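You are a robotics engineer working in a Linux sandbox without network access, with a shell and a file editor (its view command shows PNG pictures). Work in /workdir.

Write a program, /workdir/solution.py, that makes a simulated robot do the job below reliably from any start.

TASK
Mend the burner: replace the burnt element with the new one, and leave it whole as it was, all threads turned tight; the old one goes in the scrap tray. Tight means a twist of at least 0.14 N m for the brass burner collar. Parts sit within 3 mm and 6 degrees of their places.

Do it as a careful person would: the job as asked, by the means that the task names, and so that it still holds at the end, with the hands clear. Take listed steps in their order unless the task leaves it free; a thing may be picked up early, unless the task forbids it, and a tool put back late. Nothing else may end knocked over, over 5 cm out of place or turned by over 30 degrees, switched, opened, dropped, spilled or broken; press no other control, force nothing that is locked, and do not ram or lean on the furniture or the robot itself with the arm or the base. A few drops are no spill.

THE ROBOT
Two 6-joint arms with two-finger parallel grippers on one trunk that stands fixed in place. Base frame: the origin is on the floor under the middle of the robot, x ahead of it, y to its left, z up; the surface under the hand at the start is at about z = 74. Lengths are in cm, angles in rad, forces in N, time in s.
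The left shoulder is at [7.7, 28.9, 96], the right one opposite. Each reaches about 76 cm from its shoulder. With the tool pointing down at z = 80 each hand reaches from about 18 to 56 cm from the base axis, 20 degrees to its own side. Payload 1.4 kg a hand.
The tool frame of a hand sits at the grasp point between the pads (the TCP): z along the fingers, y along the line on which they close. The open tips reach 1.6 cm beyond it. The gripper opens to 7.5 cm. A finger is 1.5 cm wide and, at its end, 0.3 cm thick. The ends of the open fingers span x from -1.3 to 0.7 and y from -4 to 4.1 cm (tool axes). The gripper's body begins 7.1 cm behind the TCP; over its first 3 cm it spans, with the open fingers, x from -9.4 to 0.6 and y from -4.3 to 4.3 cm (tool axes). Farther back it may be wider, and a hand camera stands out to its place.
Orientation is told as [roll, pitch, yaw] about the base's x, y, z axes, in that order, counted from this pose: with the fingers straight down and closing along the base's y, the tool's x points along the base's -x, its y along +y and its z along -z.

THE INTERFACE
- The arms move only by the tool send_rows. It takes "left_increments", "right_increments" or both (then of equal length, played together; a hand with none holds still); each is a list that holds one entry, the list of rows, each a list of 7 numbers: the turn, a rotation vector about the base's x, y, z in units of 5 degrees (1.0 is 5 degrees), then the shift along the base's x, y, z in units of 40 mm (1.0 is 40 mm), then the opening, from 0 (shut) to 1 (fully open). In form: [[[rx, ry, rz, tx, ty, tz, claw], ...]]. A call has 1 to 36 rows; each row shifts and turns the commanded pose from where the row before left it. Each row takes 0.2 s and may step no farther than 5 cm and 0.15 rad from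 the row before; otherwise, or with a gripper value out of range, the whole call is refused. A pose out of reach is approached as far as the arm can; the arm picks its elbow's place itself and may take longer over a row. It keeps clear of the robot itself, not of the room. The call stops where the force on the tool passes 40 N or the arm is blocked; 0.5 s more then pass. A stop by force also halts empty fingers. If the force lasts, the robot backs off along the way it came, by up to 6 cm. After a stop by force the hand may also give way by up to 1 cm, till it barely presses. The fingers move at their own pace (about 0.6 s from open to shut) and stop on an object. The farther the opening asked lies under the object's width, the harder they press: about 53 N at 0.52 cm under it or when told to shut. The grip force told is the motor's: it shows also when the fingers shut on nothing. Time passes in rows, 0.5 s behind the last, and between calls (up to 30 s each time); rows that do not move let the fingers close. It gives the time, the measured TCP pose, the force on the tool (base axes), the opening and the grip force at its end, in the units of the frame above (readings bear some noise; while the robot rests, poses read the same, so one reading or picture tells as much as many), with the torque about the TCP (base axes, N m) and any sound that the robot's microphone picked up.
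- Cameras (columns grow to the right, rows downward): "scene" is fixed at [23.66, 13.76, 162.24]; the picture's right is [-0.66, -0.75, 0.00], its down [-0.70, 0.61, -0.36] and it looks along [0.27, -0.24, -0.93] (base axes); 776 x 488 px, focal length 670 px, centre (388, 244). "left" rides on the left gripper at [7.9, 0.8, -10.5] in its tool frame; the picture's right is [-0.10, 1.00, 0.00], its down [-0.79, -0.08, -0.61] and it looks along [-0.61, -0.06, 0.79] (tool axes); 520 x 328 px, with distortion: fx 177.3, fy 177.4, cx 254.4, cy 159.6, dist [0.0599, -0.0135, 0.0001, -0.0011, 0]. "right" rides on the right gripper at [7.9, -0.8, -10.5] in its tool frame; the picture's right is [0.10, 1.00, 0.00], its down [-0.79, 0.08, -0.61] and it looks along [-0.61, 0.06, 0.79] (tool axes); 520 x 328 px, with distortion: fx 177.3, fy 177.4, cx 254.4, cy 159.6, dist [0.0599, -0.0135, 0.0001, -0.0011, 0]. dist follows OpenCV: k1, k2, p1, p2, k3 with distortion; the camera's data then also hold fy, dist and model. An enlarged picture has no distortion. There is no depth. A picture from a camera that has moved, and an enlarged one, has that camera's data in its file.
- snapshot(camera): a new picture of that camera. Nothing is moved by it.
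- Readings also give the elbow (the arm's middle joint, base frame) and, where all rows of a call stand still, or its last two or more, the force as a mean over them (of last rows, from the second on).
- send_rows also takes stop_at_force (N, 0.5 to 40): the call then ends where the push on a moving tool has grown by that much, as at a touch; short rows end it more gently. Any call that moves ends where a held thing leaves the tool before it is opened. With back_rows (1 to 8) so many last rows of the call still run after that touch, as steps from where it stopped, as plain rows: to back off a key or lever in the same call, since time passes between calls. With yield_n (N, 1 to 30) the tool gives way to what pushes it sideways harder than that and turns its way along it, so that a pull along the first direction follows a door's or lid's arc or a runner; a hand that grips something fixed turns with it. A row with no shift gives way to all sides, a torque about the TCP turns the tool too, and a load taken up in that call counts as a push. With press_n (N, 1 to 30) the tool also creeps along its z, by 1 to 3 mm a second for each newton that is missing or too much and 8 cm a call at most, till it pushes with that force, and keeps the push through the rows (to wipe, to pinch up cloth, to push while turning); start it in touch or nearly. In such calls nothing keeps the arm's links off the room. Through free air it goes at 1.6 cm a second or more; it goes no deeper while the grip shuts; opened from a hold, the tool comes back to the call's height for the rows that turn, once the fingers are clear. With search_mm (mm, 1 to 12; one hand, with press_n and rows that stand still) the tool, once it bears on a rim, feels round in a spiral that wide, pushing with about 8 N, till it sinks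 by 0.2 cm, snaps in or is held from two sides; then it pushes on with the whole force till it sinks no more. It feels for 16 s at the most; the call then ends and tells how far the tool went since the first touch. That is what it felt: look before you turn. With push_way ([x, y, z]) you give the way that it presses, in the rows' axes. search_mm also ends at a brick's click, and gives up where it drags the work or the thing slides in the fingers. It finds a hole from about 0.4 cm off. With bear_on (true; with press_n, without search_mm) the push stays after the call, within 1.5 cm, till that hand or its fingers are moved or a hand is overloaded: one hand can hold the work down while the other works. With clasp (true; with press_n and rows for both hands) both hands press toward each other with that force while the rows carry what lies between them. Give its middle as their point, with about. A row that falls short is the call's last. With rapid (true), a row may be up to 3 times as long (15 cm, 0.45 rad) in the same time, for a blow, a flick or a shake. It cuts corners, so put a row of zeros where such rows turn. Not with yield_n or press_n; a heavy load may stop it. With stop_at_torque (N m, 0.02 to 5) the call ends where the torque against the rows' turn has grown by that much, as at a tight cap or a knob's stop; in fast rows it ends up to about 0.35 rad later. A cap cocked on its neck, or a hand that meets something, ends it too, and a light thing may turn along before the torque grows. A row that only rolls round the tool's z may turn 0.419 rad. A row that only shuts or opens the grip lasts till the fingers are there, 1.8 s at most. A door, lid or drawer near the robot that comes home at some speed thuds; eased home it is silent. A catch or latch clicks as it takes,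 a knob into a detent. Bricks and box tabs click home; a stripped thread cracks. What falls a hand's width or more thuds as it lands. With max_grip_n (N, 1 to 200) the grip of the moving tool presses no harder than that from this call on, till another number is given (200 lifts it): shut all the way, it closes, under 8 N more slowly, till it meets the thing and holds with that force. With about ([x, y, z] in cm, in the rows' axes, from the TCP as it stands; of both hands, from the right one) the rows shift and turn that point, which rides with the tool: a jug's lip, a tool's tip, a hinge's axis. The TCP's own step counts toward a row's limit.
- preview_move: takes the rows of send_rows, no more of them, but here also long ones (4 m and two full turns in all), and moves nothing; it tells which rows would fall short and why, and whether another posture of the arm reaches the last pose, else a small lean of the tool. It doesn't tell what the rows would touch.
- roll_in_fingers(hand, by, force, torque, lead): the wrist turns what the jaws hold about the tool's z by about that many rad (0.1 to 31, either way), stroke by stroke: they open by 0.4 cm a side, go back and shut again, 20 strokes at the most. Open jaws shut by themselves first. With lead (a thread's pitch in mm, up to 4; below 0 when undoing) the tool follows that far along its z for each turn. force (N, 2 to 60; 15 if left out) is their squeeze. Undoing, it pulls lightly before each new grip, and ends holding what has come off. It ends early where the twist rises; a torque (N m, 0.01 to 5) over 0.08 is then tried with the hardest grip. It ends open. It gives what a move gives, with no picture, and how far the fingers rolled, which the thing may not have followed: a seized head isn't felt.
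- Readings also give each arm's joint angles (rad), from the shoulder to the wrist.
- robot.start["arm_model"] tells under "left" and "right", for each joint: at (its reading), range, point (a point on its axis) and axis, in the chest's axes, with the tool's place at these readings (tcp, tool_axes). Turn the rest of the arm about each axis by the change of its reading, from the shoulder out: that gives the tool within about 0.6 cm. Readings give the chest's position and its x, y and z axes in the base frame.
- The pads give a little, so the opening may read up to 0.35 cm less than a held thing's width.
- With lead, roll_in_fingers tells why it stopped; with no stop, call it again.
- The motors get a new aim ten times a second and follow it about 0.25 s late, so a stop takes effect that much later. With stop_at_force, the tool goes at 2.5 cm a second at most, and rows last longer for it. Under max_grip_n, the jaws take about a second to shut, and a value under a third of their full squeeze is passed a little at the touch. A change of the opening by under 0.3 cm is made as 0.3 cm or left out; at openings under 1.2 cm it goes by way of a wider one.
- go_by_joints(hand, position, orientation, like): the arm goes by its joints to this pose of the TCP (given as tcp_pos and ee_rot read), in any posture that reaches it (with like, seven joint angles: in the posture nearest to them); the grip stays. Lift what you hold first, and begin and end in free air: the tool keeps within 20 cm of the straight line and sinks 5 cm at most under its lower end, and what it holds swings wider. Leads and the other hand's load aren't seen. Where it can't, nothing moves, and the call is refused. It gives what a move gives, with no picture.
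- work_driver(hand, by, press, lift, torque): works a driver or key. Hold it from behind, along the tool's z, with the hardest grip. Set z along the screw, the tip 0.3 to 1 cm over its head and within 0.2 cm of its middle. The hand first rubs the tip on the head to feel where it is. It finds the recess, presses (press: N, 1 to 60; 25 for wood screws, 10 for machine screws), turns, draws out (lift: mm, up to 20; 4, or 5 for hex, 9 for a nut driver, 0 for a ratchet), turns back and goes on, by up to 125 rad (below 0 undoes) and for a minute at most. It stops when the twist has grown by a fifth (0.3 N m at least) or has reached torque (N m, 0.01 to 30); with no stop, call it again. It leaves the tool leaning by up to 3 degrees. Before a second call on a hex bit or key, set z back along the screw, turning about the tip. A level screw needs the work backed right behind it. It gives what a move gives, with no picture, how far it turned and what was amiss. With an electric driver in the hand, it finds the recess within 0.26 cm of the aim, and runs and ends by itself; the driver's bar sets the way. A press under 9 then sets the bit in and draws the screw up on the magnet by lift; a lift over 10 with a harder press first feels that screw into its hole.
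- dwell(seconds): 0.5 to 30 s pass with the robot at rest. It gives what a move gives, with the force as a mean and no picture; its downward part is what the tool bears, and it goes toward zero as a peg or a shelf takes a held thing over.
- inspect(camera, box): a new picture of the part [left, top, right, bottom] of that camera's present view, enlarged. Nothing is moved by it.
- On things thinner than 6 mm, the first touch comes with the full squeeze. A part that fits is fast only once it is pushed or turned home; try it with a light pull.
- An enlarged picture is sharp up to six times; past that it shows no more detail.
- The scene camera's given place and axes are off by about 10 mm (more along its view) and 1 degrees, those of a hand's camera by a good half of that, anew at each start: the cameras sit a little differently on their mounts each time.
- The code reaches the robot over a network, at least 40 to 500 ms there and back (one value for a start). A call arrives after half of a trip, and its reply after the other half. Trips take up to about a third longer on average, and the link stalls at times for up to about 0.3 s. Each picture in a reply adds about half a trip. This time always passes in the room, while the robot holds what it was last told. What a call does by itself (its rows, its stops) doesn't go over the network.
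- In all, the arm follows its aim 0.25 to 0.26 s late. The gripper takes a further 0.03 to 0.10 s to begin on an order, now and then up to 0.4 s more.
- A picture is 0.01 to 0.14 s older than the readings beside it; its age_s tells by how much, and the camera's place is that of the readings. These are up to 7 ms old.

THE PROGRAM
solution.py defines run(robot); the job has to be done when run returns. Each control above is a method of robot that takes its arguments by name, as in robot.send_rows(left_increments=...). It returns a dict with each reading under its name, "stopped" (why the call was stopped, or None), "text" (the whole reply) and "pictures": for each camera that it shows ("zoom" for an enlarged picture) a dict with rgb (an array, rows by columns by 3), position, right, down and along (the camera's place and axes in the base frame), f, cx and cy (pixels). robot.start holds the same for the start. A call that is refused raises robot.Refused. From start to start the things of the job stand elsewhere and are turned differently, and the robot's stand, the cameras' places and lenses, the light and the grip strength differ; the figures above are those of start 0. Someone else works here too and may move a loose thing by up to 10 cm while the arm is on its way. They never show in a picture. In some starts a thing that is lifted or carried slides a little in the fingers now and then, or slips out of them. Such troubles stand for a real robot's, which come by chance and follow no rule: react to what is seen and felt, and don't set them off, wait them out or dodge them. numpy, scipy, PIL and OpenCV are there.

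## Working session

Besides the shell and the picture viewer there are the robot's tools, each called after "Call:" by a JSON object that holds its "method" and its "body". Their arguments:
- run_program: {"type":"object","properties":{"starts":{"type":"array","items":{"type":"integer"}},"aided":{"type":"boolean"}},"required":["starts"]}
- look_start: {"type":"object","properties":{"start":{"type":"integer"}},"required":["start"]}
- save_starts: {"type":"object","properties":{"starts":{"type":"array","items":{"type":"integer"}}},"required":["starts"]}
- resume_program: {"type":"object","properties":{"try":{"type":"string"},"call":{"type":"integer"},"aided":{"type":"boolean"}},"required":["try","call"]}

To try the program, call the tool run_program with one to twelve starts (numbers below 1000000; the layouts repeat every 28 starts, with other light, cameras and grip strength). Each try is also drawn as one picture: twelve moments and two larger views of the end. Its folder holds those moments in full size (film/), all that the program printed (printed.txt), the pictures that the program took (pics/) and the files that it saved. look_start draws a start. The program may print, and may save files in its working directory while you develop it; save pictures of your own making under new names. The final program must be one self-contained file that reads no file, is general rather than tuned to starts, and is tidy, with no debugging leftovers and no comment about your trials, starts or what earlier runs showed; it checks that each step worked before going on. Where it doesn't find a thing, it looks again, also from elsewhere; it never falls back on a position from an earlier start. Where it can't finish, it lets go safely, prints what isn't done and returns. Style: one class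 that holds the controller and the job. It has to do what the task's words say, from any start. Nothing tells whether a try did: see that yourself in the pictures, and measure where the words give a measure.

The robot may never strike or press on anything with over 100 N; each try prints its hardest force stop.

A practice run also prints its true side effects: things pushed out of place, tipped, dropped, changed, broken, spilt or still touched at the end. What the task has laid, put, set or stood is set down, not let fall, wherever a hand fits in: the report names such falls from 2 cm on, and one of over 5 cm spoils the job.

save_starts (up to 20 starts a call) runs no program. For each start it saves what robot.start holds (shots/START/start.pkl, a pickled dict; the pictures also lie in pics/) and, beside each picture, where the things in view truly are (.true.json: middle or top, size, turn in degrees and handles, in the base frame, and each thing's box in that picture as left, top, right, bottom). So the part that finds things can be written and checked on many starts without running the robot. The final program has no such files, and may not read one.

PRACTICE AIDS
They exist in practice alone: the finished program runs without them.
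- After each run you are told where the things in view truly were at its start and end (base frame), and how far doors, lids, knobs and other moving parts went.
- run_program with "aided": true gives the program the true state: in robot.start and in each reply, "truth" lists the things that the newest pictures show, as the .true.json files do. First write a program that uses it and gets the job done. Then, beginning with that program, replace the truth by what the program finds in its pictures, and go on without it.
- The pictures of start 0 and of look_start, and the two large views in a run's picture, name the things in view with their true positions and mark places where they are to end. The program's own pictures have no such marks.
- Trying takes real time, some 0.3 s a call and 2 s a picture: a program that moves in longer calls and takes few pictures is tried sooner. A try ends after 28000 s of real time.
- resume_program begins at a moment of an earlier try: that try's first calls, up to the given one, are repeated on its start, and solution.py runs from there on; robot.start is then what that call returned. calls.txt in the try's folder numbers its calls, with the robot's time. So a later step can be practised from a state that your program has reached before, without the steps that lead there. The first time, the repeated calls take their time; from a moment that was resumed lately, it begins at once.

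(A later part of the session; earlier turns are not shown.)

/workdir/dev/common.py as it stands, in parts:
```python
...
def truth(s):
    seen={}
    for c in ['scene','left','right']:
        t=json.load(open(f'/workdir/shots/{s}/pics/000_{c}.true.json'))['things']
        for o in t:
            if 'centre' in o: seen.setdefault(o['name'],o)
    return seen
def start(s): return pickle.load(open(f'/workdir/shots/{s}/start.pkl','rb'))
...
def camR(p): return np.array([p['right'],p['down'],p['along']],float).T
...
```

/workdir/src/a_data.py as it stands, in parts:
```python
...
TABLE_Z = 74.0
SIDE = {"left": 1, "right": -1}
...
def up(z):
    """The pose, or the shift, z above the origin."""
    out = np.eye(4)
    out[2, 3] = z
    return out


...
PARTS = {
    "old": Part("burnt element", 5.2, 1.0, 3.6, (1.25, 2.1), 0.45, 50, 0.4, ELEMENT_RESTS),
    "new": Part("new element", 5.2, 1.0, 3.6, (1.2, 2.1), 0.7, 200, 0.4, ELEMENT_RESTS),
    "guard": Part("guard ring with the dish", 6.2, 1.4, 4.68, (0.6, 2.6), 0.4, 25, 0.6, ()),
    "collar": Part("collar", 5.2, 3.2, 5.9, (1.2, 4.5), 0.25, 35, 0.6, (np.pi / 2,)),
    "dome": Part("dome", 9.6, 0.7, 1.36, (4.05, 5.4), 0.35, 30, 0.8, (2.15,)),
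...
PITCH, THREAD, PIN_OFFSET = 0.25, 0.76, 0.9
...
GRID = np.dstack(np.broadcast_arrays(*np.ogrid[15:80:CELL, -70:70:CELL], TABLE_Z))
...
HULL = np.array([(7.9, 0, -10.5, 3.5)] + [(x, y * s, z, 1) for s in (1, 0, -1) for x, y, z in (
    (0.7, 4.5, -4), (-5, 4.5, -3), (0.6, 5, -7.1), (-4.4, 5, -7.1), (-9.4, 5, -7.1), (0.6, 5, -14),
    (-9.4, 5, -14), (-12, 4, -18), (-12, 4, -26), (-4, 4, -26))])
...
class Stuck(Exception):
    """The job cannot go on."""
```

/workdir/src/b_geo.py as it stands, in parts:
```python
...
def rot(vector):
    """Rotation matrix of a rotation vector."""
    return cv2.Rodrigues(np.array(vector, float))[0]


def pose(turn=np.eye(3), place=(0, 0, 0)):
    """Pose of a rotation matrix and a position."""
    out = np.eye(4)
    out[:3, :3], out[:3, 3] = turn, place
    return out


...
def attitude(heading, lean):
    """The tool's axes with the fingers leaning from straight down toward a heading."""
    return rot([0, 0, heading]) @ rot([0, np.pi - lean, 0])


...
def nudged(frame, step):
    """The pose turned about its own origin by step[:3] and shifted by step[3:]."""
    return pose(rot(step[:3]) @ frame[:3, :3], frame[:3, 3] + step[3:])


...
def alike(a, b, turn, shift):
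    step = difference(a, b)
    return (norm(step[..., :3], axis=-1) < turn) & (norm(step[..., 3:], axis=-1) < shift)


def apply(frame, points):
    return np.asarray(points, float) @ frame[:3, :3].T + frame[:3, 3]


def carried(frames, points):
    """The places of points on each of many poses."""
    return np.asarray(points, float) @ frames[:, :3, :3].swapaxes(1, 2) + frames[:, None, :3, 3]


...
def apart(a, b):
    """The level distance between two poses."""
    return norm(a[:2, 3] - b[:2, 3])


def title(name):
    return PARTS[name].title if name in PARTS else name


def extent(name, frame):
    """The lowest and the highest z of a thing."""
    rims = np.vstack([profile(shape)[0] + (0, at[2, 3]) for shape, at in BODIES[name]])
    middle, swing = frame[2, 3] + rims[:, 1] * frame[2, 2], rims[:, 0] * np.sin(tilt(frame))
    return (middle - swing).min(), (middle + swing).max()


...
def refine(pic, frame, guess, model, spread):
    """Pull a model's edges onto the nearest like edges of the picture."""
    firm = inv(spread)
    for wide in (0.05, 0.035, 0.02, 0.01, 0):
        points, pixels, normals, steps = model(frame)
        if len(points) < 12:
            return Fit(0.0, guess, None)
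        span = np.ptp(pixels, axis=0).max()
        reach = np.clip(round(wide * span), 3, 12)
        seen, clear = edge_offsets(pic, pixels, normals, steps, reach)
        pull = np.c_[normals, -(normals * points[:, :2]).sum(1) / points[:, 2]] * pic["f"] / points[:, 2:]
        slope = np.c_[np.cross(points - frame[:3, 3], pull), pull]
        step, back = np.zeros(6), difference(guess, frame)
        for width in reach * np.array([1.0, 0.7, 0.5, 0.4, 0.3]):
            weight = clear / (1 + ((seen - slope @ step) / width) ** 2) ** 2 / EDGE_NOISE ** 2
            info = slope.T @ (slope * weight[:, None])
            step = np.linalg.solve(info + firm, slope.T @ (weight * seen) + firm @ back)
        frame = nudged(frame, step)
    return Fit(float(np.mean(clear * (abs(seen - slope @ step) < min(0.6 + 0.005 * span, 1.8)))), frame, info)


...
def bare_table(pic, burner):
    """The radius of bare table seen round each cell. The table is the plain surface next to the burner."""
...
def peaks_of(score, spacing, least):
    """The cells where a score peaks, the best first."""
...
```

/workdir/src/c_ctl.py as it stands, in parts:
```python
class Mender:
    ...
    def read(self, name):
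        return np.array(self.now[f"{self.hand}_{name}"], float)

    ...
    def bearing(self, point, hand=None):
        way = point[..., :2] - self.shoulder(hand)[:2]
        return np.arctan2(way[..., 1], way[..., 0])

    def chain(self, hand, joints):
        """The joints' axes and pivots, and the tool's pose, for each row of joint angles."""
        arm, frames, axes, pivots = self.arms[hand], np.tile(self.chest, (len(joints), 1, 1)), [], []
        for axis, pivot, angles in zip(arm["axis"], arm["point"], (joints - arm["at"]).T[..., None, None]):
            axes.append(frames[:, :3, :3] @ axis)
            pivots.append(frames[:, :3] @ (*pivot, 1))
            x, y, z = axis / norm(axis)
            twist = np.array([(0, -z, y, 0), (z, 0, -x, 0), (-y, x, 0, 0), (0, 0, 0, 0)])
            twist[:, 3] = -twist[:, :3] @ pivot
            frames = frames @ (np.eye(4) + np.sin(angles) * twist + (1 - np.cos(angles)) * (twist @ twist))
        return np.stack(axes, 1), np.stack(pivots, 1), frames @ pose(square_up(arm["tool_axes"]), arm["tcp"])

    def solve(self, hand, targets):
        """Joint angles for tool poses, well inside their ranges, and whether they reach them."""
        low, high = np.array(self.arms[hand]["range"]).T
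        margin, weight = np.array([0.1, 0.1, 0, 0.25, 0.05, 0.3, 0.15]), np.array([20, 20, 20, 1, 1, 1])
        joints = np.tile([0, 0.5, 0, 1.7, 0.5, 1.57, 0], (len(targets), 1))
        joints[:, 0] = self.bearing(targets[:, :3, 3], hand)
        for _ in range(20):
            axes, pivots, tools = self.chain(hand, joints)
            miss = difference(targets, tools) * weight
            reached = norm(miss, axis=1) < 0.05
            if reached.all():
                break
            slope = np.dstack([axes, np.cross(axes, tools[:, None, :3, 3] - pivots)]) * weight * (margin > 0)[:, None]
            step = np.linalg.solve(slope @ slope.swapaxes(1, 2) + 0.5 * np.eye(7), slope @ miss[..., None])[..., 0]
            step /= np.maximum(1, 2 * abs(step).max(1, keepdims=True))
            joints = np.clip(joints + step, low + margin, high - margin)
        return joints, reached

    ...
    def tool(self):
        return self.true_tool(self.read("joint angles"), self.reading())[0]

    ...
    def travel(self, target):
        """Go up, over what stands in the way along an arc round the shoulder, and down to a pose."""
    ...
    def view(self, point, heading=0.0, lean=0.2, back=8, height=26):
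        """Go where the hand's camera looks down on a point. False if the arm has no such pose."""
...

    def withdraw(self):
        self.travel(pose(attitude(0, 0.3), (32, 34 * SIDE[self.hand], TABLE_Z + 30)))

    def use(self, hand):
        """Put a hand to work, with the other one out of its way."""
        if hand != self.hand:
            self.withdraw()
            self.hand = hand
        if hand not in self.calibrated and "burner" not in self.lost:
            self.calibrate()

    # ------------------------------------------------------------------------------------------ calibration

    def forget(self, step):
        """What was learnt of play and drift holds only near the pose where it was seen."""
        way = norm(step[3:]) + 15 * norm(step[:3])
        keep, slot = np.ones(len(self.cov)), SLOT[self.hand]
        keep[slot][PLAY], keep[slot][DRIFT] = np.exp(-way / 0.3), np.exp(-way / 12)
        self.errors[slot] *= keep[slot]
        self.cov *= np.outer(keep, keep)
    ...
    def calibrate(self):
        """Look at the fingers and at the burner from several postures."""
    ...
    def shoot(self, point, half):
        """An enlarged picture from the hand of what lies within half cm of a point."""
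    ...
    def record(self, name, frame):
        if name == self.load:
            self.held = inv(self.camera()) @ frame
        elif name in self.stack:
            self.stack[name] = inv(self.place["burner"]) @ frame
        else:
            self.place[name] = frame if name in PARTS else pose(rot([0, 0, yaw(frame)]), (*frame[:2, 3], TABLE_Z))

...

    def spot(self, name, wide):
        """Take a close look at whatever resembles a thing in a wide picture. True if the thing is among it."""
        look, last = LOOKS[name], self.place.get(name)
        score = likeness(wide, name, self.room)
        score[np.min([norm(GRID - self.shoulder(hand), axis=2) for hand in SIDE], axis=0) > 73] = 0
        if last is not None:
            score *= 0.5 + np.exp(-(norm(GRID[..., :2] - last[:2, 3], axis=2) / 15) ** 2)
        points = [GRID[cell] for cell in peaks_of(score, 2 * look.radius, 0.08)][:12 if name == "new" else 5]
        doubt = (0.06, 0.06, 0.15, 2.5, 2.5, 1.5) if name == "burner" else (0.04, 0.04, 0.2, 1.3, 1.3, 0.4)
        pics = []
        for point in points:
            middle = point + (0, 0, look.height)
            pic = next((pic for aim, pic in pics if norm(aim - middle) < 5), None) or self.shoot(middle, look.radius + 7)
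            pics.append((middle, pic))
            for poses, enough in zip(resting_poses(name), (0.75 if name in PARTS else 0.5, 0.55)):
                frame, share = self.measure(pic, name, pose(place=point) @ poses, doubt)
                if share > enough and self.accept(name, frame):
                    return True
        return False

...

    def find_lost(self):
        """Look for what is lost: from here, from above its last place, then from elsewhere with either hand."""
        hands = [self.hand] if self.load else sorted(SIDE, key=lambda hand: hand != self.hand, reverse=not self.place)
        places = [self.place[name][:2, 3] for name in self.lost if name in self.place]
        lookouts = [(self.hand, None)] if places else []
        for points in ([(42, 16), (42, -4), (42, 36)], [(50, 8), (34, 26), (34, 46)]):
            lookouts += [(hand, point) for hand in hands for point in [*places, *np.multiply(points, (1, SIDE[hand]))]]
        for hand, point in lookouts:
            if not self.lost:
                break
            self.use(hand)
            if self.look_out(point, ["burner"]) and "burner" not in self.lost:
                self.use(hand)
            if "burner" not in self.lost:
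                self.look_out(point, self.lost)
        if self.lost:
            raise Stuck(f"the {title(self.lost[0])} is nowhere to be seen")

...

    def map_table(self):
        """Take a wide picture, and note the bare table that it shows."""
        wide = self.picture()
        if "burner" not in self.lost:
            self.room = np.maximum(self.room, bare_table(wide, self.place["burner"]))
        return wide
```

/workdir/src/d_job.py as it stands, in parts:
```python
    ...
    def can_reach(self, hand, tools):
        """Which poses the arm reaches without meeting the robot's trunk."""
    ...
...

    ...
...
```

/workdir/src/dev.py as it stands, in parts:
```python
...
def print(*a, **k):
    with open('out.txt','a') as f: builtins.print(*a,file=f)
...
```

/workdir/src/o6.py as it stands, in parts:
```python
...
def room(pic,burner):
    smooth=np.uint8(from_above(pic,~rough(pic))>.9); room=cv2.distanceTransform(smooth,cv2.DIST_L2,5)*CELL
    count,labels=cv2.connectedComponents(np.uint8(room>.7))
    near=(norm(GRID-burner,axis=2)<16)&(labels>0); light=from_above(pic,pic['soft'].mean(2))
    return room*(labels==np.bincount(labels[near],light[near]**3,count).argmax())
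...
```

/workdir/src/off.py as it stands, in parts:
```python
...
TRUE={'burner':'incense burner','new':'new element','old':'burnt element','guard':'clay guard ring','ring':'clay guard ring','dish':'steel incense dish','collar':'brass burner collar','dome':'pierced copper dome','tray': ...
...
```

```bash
        size = np.sin(phase / 6)[:, None] ** 2 * (0, 0, 0.15, 0.6, 0.6, -0.3)
        path = size * np.c_[phase, phase, np.sin(1.6 * phase), np.cos(phase), np.sin(phase), np.ones_like(phase)]
        self.send(np.diff(path, axis=0))

    def seat(self, goal):
        """Centre the load over the burner by sight, and slide it home."""
        name = self.load
        entry = PARTS[name].entry
        for height, tolerance in ((1, 0), (0.4, 0.08), (0.4, 0.08), (0.4, 0.1), (0.4, 0.12)):
            self.move(self.carrying(up(entry + height) @ self.place["burner"] @ goal), pace=0.6)
            self.locate("burner")
            self.check_load()
            if apart(self.where(name), self.place["burner"]) < tolerance:
                break
        for wiggles in (False, True):
            if wiggles:
                self.wiggle()
                self.rise(0.4)
            self.lower(max((inv(self.place["burner"] @ goal) @ self.where(name))[2, 3], 0))
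            self.locate("burner")
            self.observe(name)
            if self.is_home(name, inv(self.place["burner"]) @ self.where(name)):
                return
        raise Mishap(f"the {title(name)} did not go home")

    def is_home(self, name, frame):
        """Whether a part with this pose in the burner is on its seat, or the collar on its thread."""
        highest = PARTS[name].seat + 0.25 + THREAD * (name == "collar")
        return frame[2, 3] < highest and norm(frame[:2, 3]) < 0.45 and tilt(frame) < 0.09

    def set_down(self, goal):
        """Stand the load on the table or in the tray."""
        self.move(self.carrying(up(0.6) @ goal), pace=0.6)
        self.lower(0.6)
        if extent(self.load, self.where(self.load))[0] > extent(self.load, goal)[0] + 0.9:
            self.room = np.minimum(self.room, np.maximum(norm(GRID[..., :2] - goal[:2, 3], axis=2) - 3, 0))
            raise Mishap(f"something lies where the {title(self.load)} was to go")

    def release(self, support):
        """Let go of the load, draw the fingers up, and see that it stays."""
        name, frame = self.load, self.where(self.load)
        self.load = None
        self.regrip.discard(name)
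        (self.stack if support == "burner" else self.place)[name] = None
        self.record(name, frame)
        self.fingers(PARTS[name].width + 1.7)
        self.rise(extent(name, up(0))[1] - PARTS[name].band[0] + 2.5, pace=0.8)
        if support == "burner":
            self.locate("burner")
        if not self.observe(name):
            self.stack.pop(name, None)
            self.place[name] = frame
            self.lose(name)

    def put(self, support):
        """Carry the load to a support, or to the table if it needs another grip, and leave it there."""
        name = self.load
        for again in (False, True, True):
            plan = self.plan(name, support)
            height = 2.5 + PARTS[name].entry * (plan.support == "burner")
            above = self.carrying(up(height) @ self.place.get(plan.support, up(0)) @ plan.goal)
            if again and alike(above, self.tool(), 0.15, 1.8):
                break
            self.travel(above)
            self.check_load()
            if plan.support != "table":
                self.locate(plan.support)
        if plan.support == "burner":
            self.seat(plan.goal)
        else:
            self.set_down(self.place.get(plan.support, up(0)) @ plan.goal)
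        self.release(plan.support)

    def is_on(self, name, support):
        if support == "burner":
            return name in self.stack and self.is_home(name, self.stack[name])
        if name not in self.place or name in self.lost:
            return False
        if support == "tray":
            return (abs(middle_of(name, inv(self.place["tray"]) @ self.place[name])) < (4.5, 3.6, 2.8)).all()
        return apart(self.place[name], self.place["burner"]) > 8

    def bring(self, name, support):
        """Get a part one stage nearer to its support. True once it is there."""
        if not self.is_on(name, support):
            if name == "collar" and name in self.stack:
                self.unscrew()
            if not self.load:
                self.take(name, support)
            self.put(support)
        return self.is_on(name, support)

    # ------------------------------------------------------------------------------------------ the thread

    def collar_grip(self, heading, lean, hand=None):
        """The tool's pose on the collar, at a heading counted from the arm's own."""
        foot = apply(self.place["burner"], (0, 0, self.stack["collar"][2, 3]))
        return pose(place=foot) @ grip_on("collar", self.bearing(foot, hand) + heading, lean)

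    def reach_for_collar(self, way):
        """Put the best hand round the collar. Gives its lean, and its headings through a stroke in this way."""
        headings, options = 0.13 * np.arange(-12, 13), []
        for hand, lean in product(SIDE, (0.1, 0.25, 0.4, 0.55, 0.7)):
            able = self.can_work(hand, np.array([self.collar_grip(h, lean, hand) for h in headings]), "collar")
            cost = self.reluctance(hand, self.place["burner"][:3, 3]) + 3 * abs(lean - PARTS["collar"].lean)
            options += [(cost - 0.15 * count + 0.02 * abs(2 * first + count - len(headings)), hand, lean, first, count)
                        for count in range(6, 20) for first in range(len(headings) - count + 1)
                        if able[first:first + count].all()]
        if not options:
            raise Stuck("no hand can turn the collar")
        _, hand, lean, first, count = min(options)
        headings = headings[first:first + count][::way]
        self.use(hand)
        self.approach("collar", inv(self.where("collar")) @ self.collar_grip(headings[0], lean))
        return lean, headings

    def stroke(self, angles, press, **options):
        """Grip the collar and turn it through these angles, pushing down. False if its twist stopped the hand."""
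        self.fingers(0, PARTS["collar"].force)
        axis, tool = self.place["burner"][:3, 3], self.tool()
        return self.move(*[up(PITCH * angle / (2 * np.pi) - press) @ about(axis, (0, 0, angle)) @ tool
                           for angle in angles], swing=0.148, **options)

    def swing_back(self, lean, heading):
        """Open the fingers and take them round the collar to a heading. Gives the collar's height over its seat."""
        self.fingers(7.5)
        turn = difference(self.tool(), self.collar_grip(heading, lean))[2]
        self.move(*[self.collar_grip(heading + left, lean)
                    for left in np.linspace(turn, 0, int(abs(turn) / 0.4) + 2)[1:]], swing=0.148)
        self.cov[SLOT["burner"], SLOT["burner"]] += np.diag([0, 0, 0.03, 0.1, 0.1, 0]) ** 2
        self.locate("burner")
        if not self.observe("collar"):
            raise Mishap("the collar is not seen on the burner")
        for _ in range(3):
            if not alike(self.collar_grip(heading, lean), self.tool(), 0.02, 0.2):
                self.move(self.collar_grip(heading, lean))
        return self.stack["collar"][2, 3] - PARTS["collar"].seat

    def unscrew(self):
        """Turn the collar up its thread, and a stroke beyond."""
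        lean, headings = self.reach_for_collar(1)
        height = self.stack["collar"][2, 3] - PARTS["collar"].seat
        for _ in range(int(40 / np.ptp(headings))):
            at_top = height > THREAD - 0.08
            self.stroke(headings[1:] - headings[0], 0)
            height = self.swing_back(lean, headings.mean() if at_top else headings[0])
            if at_top:
                return self.rise(5, pace=0.8)
        raise Mishap("the collar does not come up its thread")

    def tighten(self):
        """Screw the collar down till it stops. True once it is on its seat and bears the twist."""
        lean, headings = self.reach_for_collar(-1)
        for _ in range(int(40 / np.ptp(headings))):
            ran_free = self.stroke(headings[1:] - headings[0], 0.5, stop_at_torque=0.17)
            if self.swing_back(lean, headings[0]) < 0.2 and not ran_free and self.twist_home():
                height = self.swing_back(lean, headings.mean())
                self.rise(5, pace=0.8)
                return height < 0.2
        raise Mishap("the collar does not go down its thread")

    def twist_home(self):
        """Turn the collar slowly to its stop, holding the burner down by it, and measure the twist there."""
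        self.stroke(-0.04 * np.arange(18), 1.2, stop_at_torque=TIGHT)
        for _ in range(6):
            self.send([(0, 0, -0.04, 0, 0, -0.15)])
            twist = [self.read("moment")[2]] + [self.call("dwell", seconds=0.5)[f"{self.hand}_moment"][2]]
            if np.mean(twist) > TIGHT + 0.1:
                break
        return np.mean(twist) > TIGHT

    # ------------------------------------------------------------------------------------------ the job

    def survey(self):
        """Map the bare table on both sides of the burner."""
        burner = self.place["burner"][:3, 3]
        for side in (-12, 12):
            if self.view(burner + rot([0, 0, self.bearing(burner)]) @ (-4, side, 0)):
                self.map_table()
        return True

    def back_off(self):
        """Get the hand clear after a mishap."""
        if not self.load:
            self.fingers(min(self.read("opening") + 1.7, 7.5) if self.claw[self.hand] == 0 else self.read("opening"))
        if self.tool()[2, 3] < TABLE_Z + 20:
            self.rise(PARTS[self.load].entry + 2.5 if self.load else 6)

    def achieve(self, step, *arguments):
        """Repeat a step till it tells that it is done, finding lost things and getting over mishaps."""
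        mishaps = 0
        for _ in range(10):
            try:
                if mishaps and self.shaken:
                    self.back_off()
                self.shaken = False
                self.find_lost()
                if step(*arguments):
                    return
            except Mishap as mishap:
                print(f"Trying again: {mishap}.")
                mishaps, self.shaken = mishaps + 1, True
                if self.load and mishaps % 3 == 0:
                    self.regrip.add(self.load)
        raise Stuck("a step failed again and again")

    def let_go(self):
        """Set down what the hand still holds, and take the hand away."""
        for _ in range(3):
            with suppress(Mishap, Stuck, self.robot.Refused):
                if self.load:
                    self.put("table")
                self.back_off()
                self.withdraw()
                return

    def mend(self):
        steps = [("look the table over", self.survey),
                 ("take off the dome", self.bring, "dome", "table"),
                 ("unscrew the collar", self.bring, "collar", "table"),
                 ("take out the guard ring and the dish", self.bring, "guard", "table"),
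                 ("put the burnt element in the scrap tray", self.bring, "old", "tray"),
                 ("plug in the new element", self.bring, "new", "burner"),
                 ("put back the guard ring and the dish", self.bring, "guard", "burner"),
                 ("put on the collar", self.bring, "collar", "burner"),
                 ("tighten the collar", self.tighten),
                 ("put on the dome", self.bring, "dome", "burner")]
        try:
            for _, *step in steps[self.done:]:
                self.achieve(*step)
                self.done += 1
            print("The burner is mended.")
        except (Stuck, self.robot.Refused) as trouble:
            print(f"Giving up: {trouble}. Not done: {'; '.join(step[0] for step in steps[self.done:])}.")
        finally:
            self.let_go()


def run(robot):
    Mender(robot).mend()
E
python - <<'E'
s=open('/workdir/src/c_ctl.py').read()
s=s.replace('''        self.sockets = 0.0''','''        self.regrip = set()  # parts that have to be set down and taken anew before they go in
        self.shaken = False
        self.done = 0  # steps of the job
        self.sockets = 0.0''').replace('self.hand = "right"','self.hand = "left"')
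s=s.replace('''sorted(SIDE, key=lambda hand: hand != self.hand)''','''sorted(SIDE, key=lambda hand: hand != self.hand, reverse=not self.place)''')
open('/workdir/src/c_ctl.py','w').write(s)
s=open('/workdir/src/a_data.py').read()
s=s.replace("from itertools import product","from contextlib import suppress\nfrom itertools import islice, product")
open('/workdir/src/a_data.py','w').write(s)
import sys; sys.path.append('/workdir/dev'); import common
a=common.start(0)['arm_model']['right']; print(a['axis'],a['range'])
import numpy as np
print(np.array([[*common.start(s)['left_tcp_pos'],*common.start(s)['right_tcp_pos']] for s in range(28)]).round(0).T)
E
```

```text
[[0.0, 0.0, 1.0], [-0.4219, 0.9066, 0.0], [0.0, 0.0, 0.0], [-0.4219, 0.9066, 0.0], [-0.4219, 0.9066, 0.0], [-0.9066, -0.4219, -0.0034], [0.0008, 0.0063, -1.0]] [[-2.58309, 3.01942], [-1.53589, 2.05949], [0.0, 0.0], [0.03491, 3.05433], [-1.53589, 1.53589], [0.03491, 3.10669], [-2.05949, 2.05949]]
[[ 31.  27.  26.  26.  26.  27.  26.  27.  26.  31.  27.  27.  27.  27.
   31.  27.  27.  27.  30.  27.  31.  26.  26.  27.  27.  27.  26.  26.]
 [ 12.   6.   9.   8.   6.   6.   7.   5.   7.  13.   5.   3.   5.   3.
   13.   3.  -2.   3.  25.   1.  25.   7.   8.   4.   3.   5.   7.   8.]
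 [ 99.  99. 103. 103.  99.  99.  99.  99.  99.  99.  99.  99.  99.  99.
   99.  99.  99.  99.  99.  99.  99.  99.  99. 101.  99.  99.  99.  99.]
 [ 29.  33.  29.  29.  31.  31.  32.  23.  28.  27.  31.  30.  33.  32.
   30.  33.  28.  31.  26.  31.  27.  30.  32.  27.  27.  33.  31.  24.]
 [-17. -22. -17. -17. -24. -24. -23. -49. -18.  -6. -25. -26. -22. -24.
  -14. -21. -33. -24.  -7. -36.  -2. -15. -23. -19. -29. -22. -25. -13.]
 [ 99.  99.  99.  99.  99.  99.  99.  99. 102.  99.  99.  99.  99. 103.
  102.  99.  99.  99.  99. 101.  99.  99.  99. 103.  99.  99. 102. 103.]]
```

```bash
cd /workdir/src && cat > ed.py <<'E'
class F:
    def __init__(s,p): s.p='/workdir/src/'+p; s.s=open(s.p).read()
    def sub(s,a,b,new):
        i=s.s.index(a); j=s.s.index(b,i) if b else len(s.s); s.s=s.s[:i]+new+s.s[j:]; return s.w()
    def rep(s,a,b):
        assert s.s.count(a)==1,(s.s.count(a),a); s.s=s.s.replace(a,b); return s.w()
    def w(s): open(s.p,'w').write(s.s); return s
A,B,C,D=map(F,('a_data.py','b_geo.py','c_ctl.py','d_job.py'))
E
python - <<'E'
from ed import *
C.rep("axis / norm(axis)","axis").rep(" * weight * (margin > 0)[:, None]"," * weight").rep('self.hand = "left"','self.hand = "right"')
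C.sub("    def withdraw(","    # ------------------------------------------------------------------------------------------ calibration",'''    def withdraw(self):
        rest = pose(attitude(0, 0.3), (32, 34 * SIDE[self.hand], TABLE_Z + 30))
        if not alike(rest, self.tool(), 0.3, 5):
            self.travel(rest)

    def use(self, hand):
        """Put a hand to work, with the other one out of its way."""
        if not self.load:
            self.hand, = set(SIDE) - {hand}
            self.withdraw()
            self.hand = hand
        if hand not in self.calibrated and "burner" not in self.lost:
            self.calibrate()

''')
C.sub("    def find_lost(","    def map_table",'''    def find(self, name):
        """Look for a lost thing: round its last place, then from elsewhere, with either hand, and more keenly."""
        hands = [self.hand] if self.load else sorted(SIDE, key=lambda hand: hand != self.hand)
        last = [self.place[name][:2, 3]] if name in self.place else []
        rounds = [(3, [(42, 16), (42, 36), (42, -4)]), (10, [(50, 10), (34, 26), (34, 46)])]
        for (keenness, points), hand in product(rounds, hands):
            self.use(hand)
            for point in [*last, *np.multiply(points, (1, SIDE[hand]))]:
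                if self.view(point, height=16 if self.load else 26) and self.spot(name, self.map_table(), keenness):
                    return self.lost.remove(name)
        raise Stuck(f"the {title(name)} is nowhere to be seen")

''')
C.rep("def spot(self, name, wide):","def spot(self, name, wide, keenness=3):")
C.rep('''        points = [GRID[cell] for cell in peaks_of(score, 2 * look.radius, 0.08)][:12 if name == "new" else 5]
''','')
C.sub("        pics = []\n","            for poses, enough",'''        for cell in islice(peaks_of(score, 2 * look.radius, 0.1), keenness):
            pic = self.shoot(GRID[cell] + (0, 0, look.height), 2 * look.radius + 2)
''').rep("pose(place=point) @ poses","pose(place=GRID[cell]) @ poses")
D.rep('''                if mishaps and self.shaken:
                    self.back_off()
                self.shaken = False
                self.find_lost()
''','''                if shaken:
                    self.back_off()
                shaken = False
                while self.lost:
                    self.find("burner" if "burner" in self.lost else self.lost[0])
''').rep("        mishaps = 0\n","        mishaps, shaken = 0, False\n").rep("mishaps, self.shaken = ","mishaps, shaken = ")
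C.rep("        self.shaken = False\n","")
E
cat > mock.py <<'E'
from off import *
import common,json
class Rob:
    class Refused(Exception): pass
    def __init__(s,n):
        s.start=common.start(n); s.tr=common.truth(n); s.now=dict(s.start); s.T={}; s.load=None; s.t=0; s.hits={}; s.calls=0
        g=lambda k:pose(rot([0,0,np.radians(s.tr[TRUE[k]]['yaw'])]),[*s.tr[TRUE[k]]['centre'][:2],74])
        s.P={k:g(k) for k in('burner','tray','new')}; s.P.update({k:s.P['burner']@up(PARTS[k].seat) for k in('old','guard','collar','dome')})
        for h in SIDE: s.T[h]=pose(Rotation.from_euler('xyz',s.start[h+'_ee_rot']).as_matrix()@attitude(0,0),s.start[h+'_tcp_pos'])
    def dwell(s,seconds): return s.now
    def send_rows(s,**k):
        h=[x for x in SIDE if x+'_increments' in k][0]; rows=np.array(k[h+'_increments'][0]); now=s.now=dict(s.now,stopped=None); s.calls+=1; s.t+=1+.2*len(rows); Ts=[]
        assert len(rows)<=36 and norm(rows[:,:3],axis=1).max()*5<np.degrees(.15) and norm(rows[:,3:6],axis=1).max()*4<5,rows
        for r in rows:
            if r[6]>0: s.load=None; now[h+'_opening']=7.5*r[6]
            elif not s.load:
                c=[n for n in('collar','guard','new','old','dome') if norm(apply(s.P[n],(0,0,PARTS[n].band[0]+.7))-apply(s.T[h],(0,0,1)))<.8]
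                now[h+'_opening']=PARTS[c[0]].width if c else 0
                if c: s.load=c[0]; s.rel=inv(s.T[h])@s.P[c[0]]
            s.T[h]=nudged(s.T[h],np.r_[np.radians(r[:3]*5),r[3:6]*4])
            if s.load:
                n=s.load; F=s.T[h]@s.rel; z0=s.P[n][2,3]
                if apart(F,s.P['burner'])<1:
                    dz=max(74+PARTS[n].seat+THREAD*(n=='collar')-F[2,3],0)
                    if n=='collar' and (z0<79.955 or dz>0 and r[2]<-.1):
                        z=min(z0+np.radians(r[2]*5)/6.283*.25,79.96); dz=max(z,79.2)-F[2,3]; now[h+'_moment']=[0,0,.5*(z<79.2)]
                        if z<79.2 and 'stop_at_torque' in k: now['stopped']='torque'
                else: dz=max(74+.4*(apart(F,s.P['tray'])<4)-extent(n,F)[0],0)
                s.T[h]=up(dz)@s.T[h]; s.P[n]=up(dz)@F
            Ts.append(s.T[h])
        Ts=np.array(Ts); J,ok=s.b.solve(h,Ts); ok=s.b.can_reach(h,Ts)
        if not ok[-1] or (~ok).sum()>2 and s.calls>3: s.hits['unreach']=s.hits.get('unreach',0)+1
        H=np.vstack([HULL,[(0,y*(now[h+'_opening']/2+.2),1.4,.3) for y in(1,-1)]]); pts=carried(Ts,H[:,:3])
        for n,o in s.tr.items():
            if (n in TRUE.values() and n!='spares block') or 'size' not in o: continue
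            q=(pts-o['centre'])@rot([0,0,np.radians(o.get('yaw',0))]); d=(norm(np.maximum(abs(q)-np.array(o['size'])/2,0),axis=2)-H[:,3]).min()
            if d<.3: s.hits[n]=min(s.hits.get(n,9),round(d,1))
        now.update({h+'_tcp_pos':s.T[h][:3,3],h+'_ee_rot':Rotation.from_matrix(s.T[h][:3,:3]@attitude(0,0).T).as_euler('xyz'),h+'_joint angles':J[-1]}); return now
class M(Mender):
    def picture(s,box=None): s.robot.t+=.6; s.pics=getattr(s,'pics',0)+1; return dict(hidden=np.zeros(3))
    def sight(s,*a): return True
    def observe(s,name):
        s.picture(); F=s.robot.P[name]
        if name!='burner': s.record(name,F)
        return True
    def find_pins(s): pass
    def spot(s,name,*a): s.place[name]=s.robot.P[name]; return True
    def map_table(s):
        if 'burner' in s.lost or s.room.any(): return
        for h in('left','right','scene'):
            p=s.lenses[h]; rgb=p['rgb']
            if 'dist' in p: rgb=cv2.undistort(rgb,np.array([[p['f'],0,p['cx']],[0,p['fy'],p['cy']],[0,0,1]]),np.array(p['dist']))
            pic=dict(p,soft=cv2.GaussianBlur(rgb.astype(np.float32),(0,0),.7),hidden=np.zeros(rgb.shape[:2],bool),pose=pose(common.camR(p),p['position']))
            s.room=np.maximum(s.room,bare_table(pic,s.place['burner']))
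    def release(s,support):
        T=s.tool(); s.notes.append('%s>%s %s l%.2f h%.1f'%(s.load,s.hand[0],'(%.0f,%.0f)'%tuple(T[:2,3]) if support=='table' else support[0],np.arcsin(-T[2,0]),np.angle(np.exp(1j*(np.arctan2(-T[0,1],T[1,1])-s.bearing(T[:3,3]))))))
        super().release(support)
    def reach_for_collar(s,way):
        l,h=super().reach_for_collar(way); s.notes.append('scr %s l%.2f %.1f..%.1f'%(s.hand[0],l,h[0],h[-1])); return l,h
if __name__=='__main__':
  for n in map(int,sys.argv[1:]):
    t=time.time(); r=Rob(n); r.b=b=M(r); b.notes=[]; b.mend()
    print(n,'t%.0f calls %d pics %d cpu %.0f'%(r.t,r.calls,b.pics,time.time()-t),r.hits,' | '.join(b.notes[:6]))
E
export OMP_NUM_THREADS=1 OPENBLAS_NUM_THREADS=1; python mock.py 3
```

```text
Trying again: the collar does not go down its thread.
Trying again: the collar does not go down its thread.
Trying again: the collar does not go down its thread.
Trying again: the collar does not go down its thread.
Trying again: the collar does not go down its thread.
Trying again: the collar does not go down its thread.
Trying again: the collar does not go down its thread.
Trying again: the collar does not go down its thread.
Trying again: the collar does not go down its thread.
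Trying again: the collar does not go down its thread.
Giving up: a step failed again and again. Not done: tighten the collar; put on the dome.
3 t5389 calls 2154 pics 450 cpu 56 {'leaflet': np.float64(-3.5), 'unreach': 456} dome>r (30,-7) l0.35 h0.1 | scr r l0.25 -1.2..1.2 | collar>r (47,-26) l0.25 h0.1 | guard>r (26,2) l0.40 h0.3 | old>r t l0.45 h-0.1 | new>r b l0.70 h-0.2
```

```bash
cd /workdir/src; ls -la; wc -l *.py; cat a_data.py
```

```text
total 176
drwxr-xr-x  3 agent agent  4096 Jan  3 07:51 .
drwxr-xr-x 10 agent agent  4096 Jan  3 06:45 ..
-rw-r--r--  1 agent agent  6833 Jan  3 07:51 a_data.py
-rw-r--r--  1 agent agent 19126 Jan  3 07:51 b_geo.py
-rw-r--r--  1 agent agent 23006 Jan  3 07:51 c_ctl.py
-rw-r--r--  1 agent agent 23840 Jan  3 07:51 d_job.py
-rw-r--r--  1 agent agent  4383 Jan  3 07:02 dev.py
-rw-r--r--  1 agent agent   414 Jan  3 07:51 ed.py
-rw-r--r--  1 agent agent    98 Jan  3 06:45 mk.sh
-rw-r--r--  1 agent agent  4411 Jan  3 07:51 mock.py
-rw-r--r--  1 agent agent  1167 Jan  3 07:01 o1.py
-rw-r--r--  1 agent agent  3391 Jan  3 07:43 o2.py
-rw-r--r--  1 agent agent   736 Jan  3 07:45 o3.py
-rw-r--r--  1 agent agent   731 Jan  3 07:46 o4.py
-rw-r--r--  1 agent agent  1423 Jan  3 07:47 o5.py
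-rw-r--r--  1 agent agent  3253 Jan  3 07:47 o6.py
-rw-r--r--  1 agent agent  1321 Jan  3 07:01 off.py
drwxr-xr-x  2 agent agent  4096 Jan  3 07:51 old
-rw-r--r--  1 agent agent  1552 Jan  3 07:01 sh.py
-rw-r--r--  1 agent agent   423 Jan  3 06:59 smoke.py
-rw-r--r--  1 agent agent  3506 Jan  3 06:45 x1.py
-rw-r--r--  1 agent agent  1032 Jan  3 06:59 x2.py
-rw-r--r--  1 agent agent   704 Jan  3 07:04 x3.py
-rw-r--r--  1 agent agent   671 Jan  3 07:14 x4.py
-rw-r--r--  1 agent agent  1176 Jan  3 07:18 x5.py
-rw-r--r--  1 agent agent   742 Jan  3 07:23 x6.py
-rw-r--r--  1 agent agent   730 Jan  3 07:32 x7.py
   132 a_data.py
   415 b_geo.py
   427 c_ctl.py
   455 d_job.py
    67 dev.py
     8 ed.py
    63 mock.py
    15 o1.py
    45 o2.py
     9 o3.py
    14 o4.py
    22 o5.py
    45 o6.py
    19 off.py
    20 sh.py
     7 smoke.py
    61 x1.py
    19 x2.py
    12 x3.py
     8 x4.py
    17 x5.py
    14 x6.py
    13 x7.py
  1907 total
"""Mend the incense burner: take it apart, change the element and put it together again.

Every thing is a solid of known profile, and its pose is measured by fitting that solid's edges
to enlarged pictures of the hand cameras. Sightings of the burner and of the hand's own fingers
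also feed a Kalman filter that learns how the arm and its camera differ from their readings.
Lengths are in cm, angles in rad, and poses are 4x4 matrices.
"""
from collections import namedtuple
from contextlib import suppress
from itertools import islice, product

import cv2
import numpy as np
from numpy.linalg import inv, norm
from scipy.spatial.transform import Rotation

TABLE_Z = 74.0
SIDE = {"left": 1, "right": -1}

TABLE, WOOD, GOLD, BRASS, RIM = (170, 165, 140), (58, 28, 22), (110, 70, 22), (140, 92, 20), (105, 70, 15)
COPPER, CLAY, STEEL, SHADE, HOLE = (135, 55, 18), (160, 70, 38), (140, 130, 105), (85, 75, 62), (30, 22, 15)
WHITE, GREY, COIL, SOOT, EMBER = (200, 195, 175), (145, 135, 105), (140, 70, 30), (62, 50, 40), (85, 42, 28)
RED, DARK_RED = (150, 35, 25), (105, 18, 14)


def element(top, side, coil):
    rings = [(r, 2.4, colour) for r, colour in zip((1.27, 1.13, 0.87, 0.72, 0.46, 0.32), (top, coil) * 3)]
    return [(0, 1, side), (1.67, 1.03, side), (1.8, 1.13, side), (1.8, 2.3, side), (1.71, 2.38, top), *rings,
            (0, 2.4, top)]


# Profiles: radius, height, and the colour of the face that ends there.
SHAPES = {
    "base": [(0, 0.2, WOOD), (5.5, 0.23, WOOD), (5.52, 0.44, WOOD), (5.54, 1.31, GOLD), (5.52, 1.59, WOOD),
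             (3.04, 3.02, WOOD), (3.05, 3.52, GOLD), (3.67, 4.5, WOOD), (3.64, 5, GOLD), (0, 5, WOOD)],
    "neck": [(0, 5, BRASS), (2.5, 5, BRASS), (2.5, 6, BRASS), (2.33, 6.22, BRASS), (0, 6.2, BRASS)],
    "collar": [(2.55, 0, BRASS), (2.96, 0.02, BRASS), (2.99, 1.7, BRASS), (2.85, 2.1, BRASS), (2.83, 3.8, BRASS),
               (2.89, 4.1, BRASS), (2.95, 5.1, BRASS), (2.52, 5.07, RIM), (2.4, 4.3, RIM), (2, 4.28, RIM),
               (2.06, 3.94, RIM), (2.45, 3.9, RIM), (2.55, 0, RIM)],
    "dome": [(0, 0, COPPER), (2.3, 0, COPPER), (2.4, 0.7, COPPER), (2.91, 0.68, COPPER), (2.81, 1.53, COPPER),
             (2.52, 2.18, COPPER), (1.89, 2.98, COPPER), (1.05, 3.5, COPPER), (0.39, 3.76, COPPER),
             (0.68, 4.18, COPPER), (0.68, 5.28, COPPER), (0.2, 5.8, COPPER), (0, 5.8, COPPER)],
    "ring": [(1.9, 0, CLAY), (2.34, 0.02, CLAY), (2.34, 1.8, CLAY), (1.9, 1.8, CLAY), (1.9, 0, CLAY)],
    "dish": [(0, 0, STEEL), (1.8, 0, STEEL), (1.8, 0.4, STEEL), (2.34, 0.4, STEEL), (2.34, 1.59, STEEL),
             (2.05, 1.57, SHADE), (2.05, 0.5, SHADE), (0, 0.5, SHADE)],
    "old": element(SOOT, SOOT, EMBER),
    "new": element(WHITE, GREY, COIL),
    "pin": [(0, 0, BRASS), (0.07, 0, BRASS), (0.17, 0.2, BRASS), (0.17, 1, BRASS)],
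    "tray": [(0, 0, RED), (5, 0, RED), (5, 2.2, RED), (4.6, 2.2, RED), (4.6, 0.4, DARK_RED), (0, 0.4, DARK_RED)],
}
SQUARE = {"base", "tray"}


def up(z):
    """The pose, or the shift, z above the origin."""
    out = np.eye(4)
    out[2, 3] = z
    return out


# The solids of each thing. The guard ring and the dish that sits in it are moved as one.
BODIES = {
    "burner": [("base", up(0)), ("neck", up(0))],
    "tray": [("tray", np.diag([1.2, 1, 1, 1]))],
    "guard": [("ring", up(0)), ("dish", up(1.4))],
    **{name: [(name, up(0))] for name in ("dome", "collar", "old", "new")},
}

# seat: height of the part's foot in the whole burner; entry: how far it slides on to get there;
# width, band: its width at the grip, and the heights between which the finger tips may end;
# lean, force: the best lean of the hand, and its grip; rights: the tilt from which it stands up by itself;
# rests: the tilts at which it can lie.
Part = namedtuple("Part", "title seat entry width band lean force rights rests")
ELEMENT_RESTS = (0.52, np.pi / 2, np.pi)
PARTS = {
    "old": Part("burnt element", 5.2, 1.0, 3.6, (1.25, 2.1), 0.45, 50, 0.4, ELEMENT_RESTS),
    "new": Part("new element", 5.2, 1.0, 3.6, (1.2, 2.1), 0.7, 200, 0.4, ELEMENT_RESTS),
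    "guard": Part("guard ring with the dish", 6.2, 1.4, 4.68, (0.6, 2.6), 0.4, 25, 0.6, ()),
    "collar": Part("collar", 5.2, 3.2, 5.9, (1.2, 4.5), 0.25, 35, 0.6, (np.pi / 2,)),
    "dome": Part("dome", 9.6, 0.7, 1.36, (4.05, 5.4), 0.35, 30, 0.8, (2.15,)),
}
PITCH, THREAD, PIN_OFFSET = 0.25, 0.76, 0.9
TIGHT = 0.3  # N m as the motors reckon it: the twist asked for, with a margin for their friction

# How a thing shows from above: its radius and height, and the bounds of its tone.
Look = namedtuple("Look", "radius height low high")
LOOKS = {
    "burner": Look(6, 3, (-9, 0.27, 0), (-0.8, 0.7, 0.55)),
    "tray": Look(5.5, 1, (-9, 0.8, -1), (0, 9, 0.45)),
    "new": Look(2, 2, (-0.7, -1, -1), (9, 0.35, 0.35)),
    "old": Look(1.8, 2, (-9, 0, -1), (-0.6, 0.7, 0.4)),
    "guard": Look(2.3, 2, (-9, -1, -1), (-0.3, 0.9, 0.65)),
    "collar": Look(3, 3, (-9, 0.15, 0.55), (9, 0.7, 9)),
    "dome": Look(2.7, 2.5, (-9, 0.45, 0.45), (9, 0.95, 1.1)),
}

# The table's surface in front of the robot, cell by cell.
CELL = 0.5
GRID = np.dstack(np.broadcast_arrays(*np.ogrid[15:80:CELL, -70:70:CELL], TABLE_Z))

# The outline of a finger as its camera sees it, from the middle of its pad.
FINGER = np.array([(0.7, 1.92, -4.5), (0.7, 1.3, -3), (0.7, 0.62, -1.3), (0.7, 0.2, 1.55), (0.55, 0, 1.6),
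                   (-0.8, 0, 1.6), (-2.09, 0, 0), (-4.62, 0.23, -2.4)])

# Points on the hand behind its finger tips (tool frame), each with the room that it needs.
HULL = np.array([(7.9, 0, -10.5, 3.5)] + [(x, y * s, z, 1) for s in (1, 0, -1) for x, y, z in (
    (0.7, 4.5, -4), (-5, 4.5, -3), (0.6, 5, -7.1), (-4.4, 5, -7.1), (-9.4, 5, -7.1), (0.6, 5, -14),
    (-9.4, 5, -14), (-12, 4, -18), (-12, 4, -26), (-4, 4, -26))])

# How far an arm may differ from its readings: for each joint its zero, its sag under load, its scale
# and its play; then turn and shift of the arm's stand, of the tool from place to place, and of the camera.
ARM_SD = np.r_[[0.035] * 7, 0.001, 0.002, 0.001, 0.003, 0.006, 0.01, 0.005, [0.008] * 5, 0.003, 0.003, [0.0008] * 7,
               [0.004] * 3, [0.1] * 3, [0.003] * 3, [0.05] * 3, [0.01] * 3, [0.45] * 3]
JOINTS, PLAY, STAND, DRIFT, MOUNT = slice(0, 28), slice(21, 28), slice(28, 34), slice(34, 40), slice(40, 46)
SLOT = {"left": slice(0, 46), "right": slice(46, 92), "burner": slice(92, 98)}
EDGE_NOISE = 2.0

# A fitted pose, with the share of its edges that were met and the information matrix that they give.
Fit = namedtuple("Fit", "share frame info")

# A way to move a part: the tool's pose on the part, and the part's pose on the burner, the tray or the table.
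Plan = namedtuple("Plan", "cost hand grip support goal")


class Mishap(Exception):
    """A step went wrong, and may be tried again."""


class Stuck(Exception):
    """The job cannot go on."""
```

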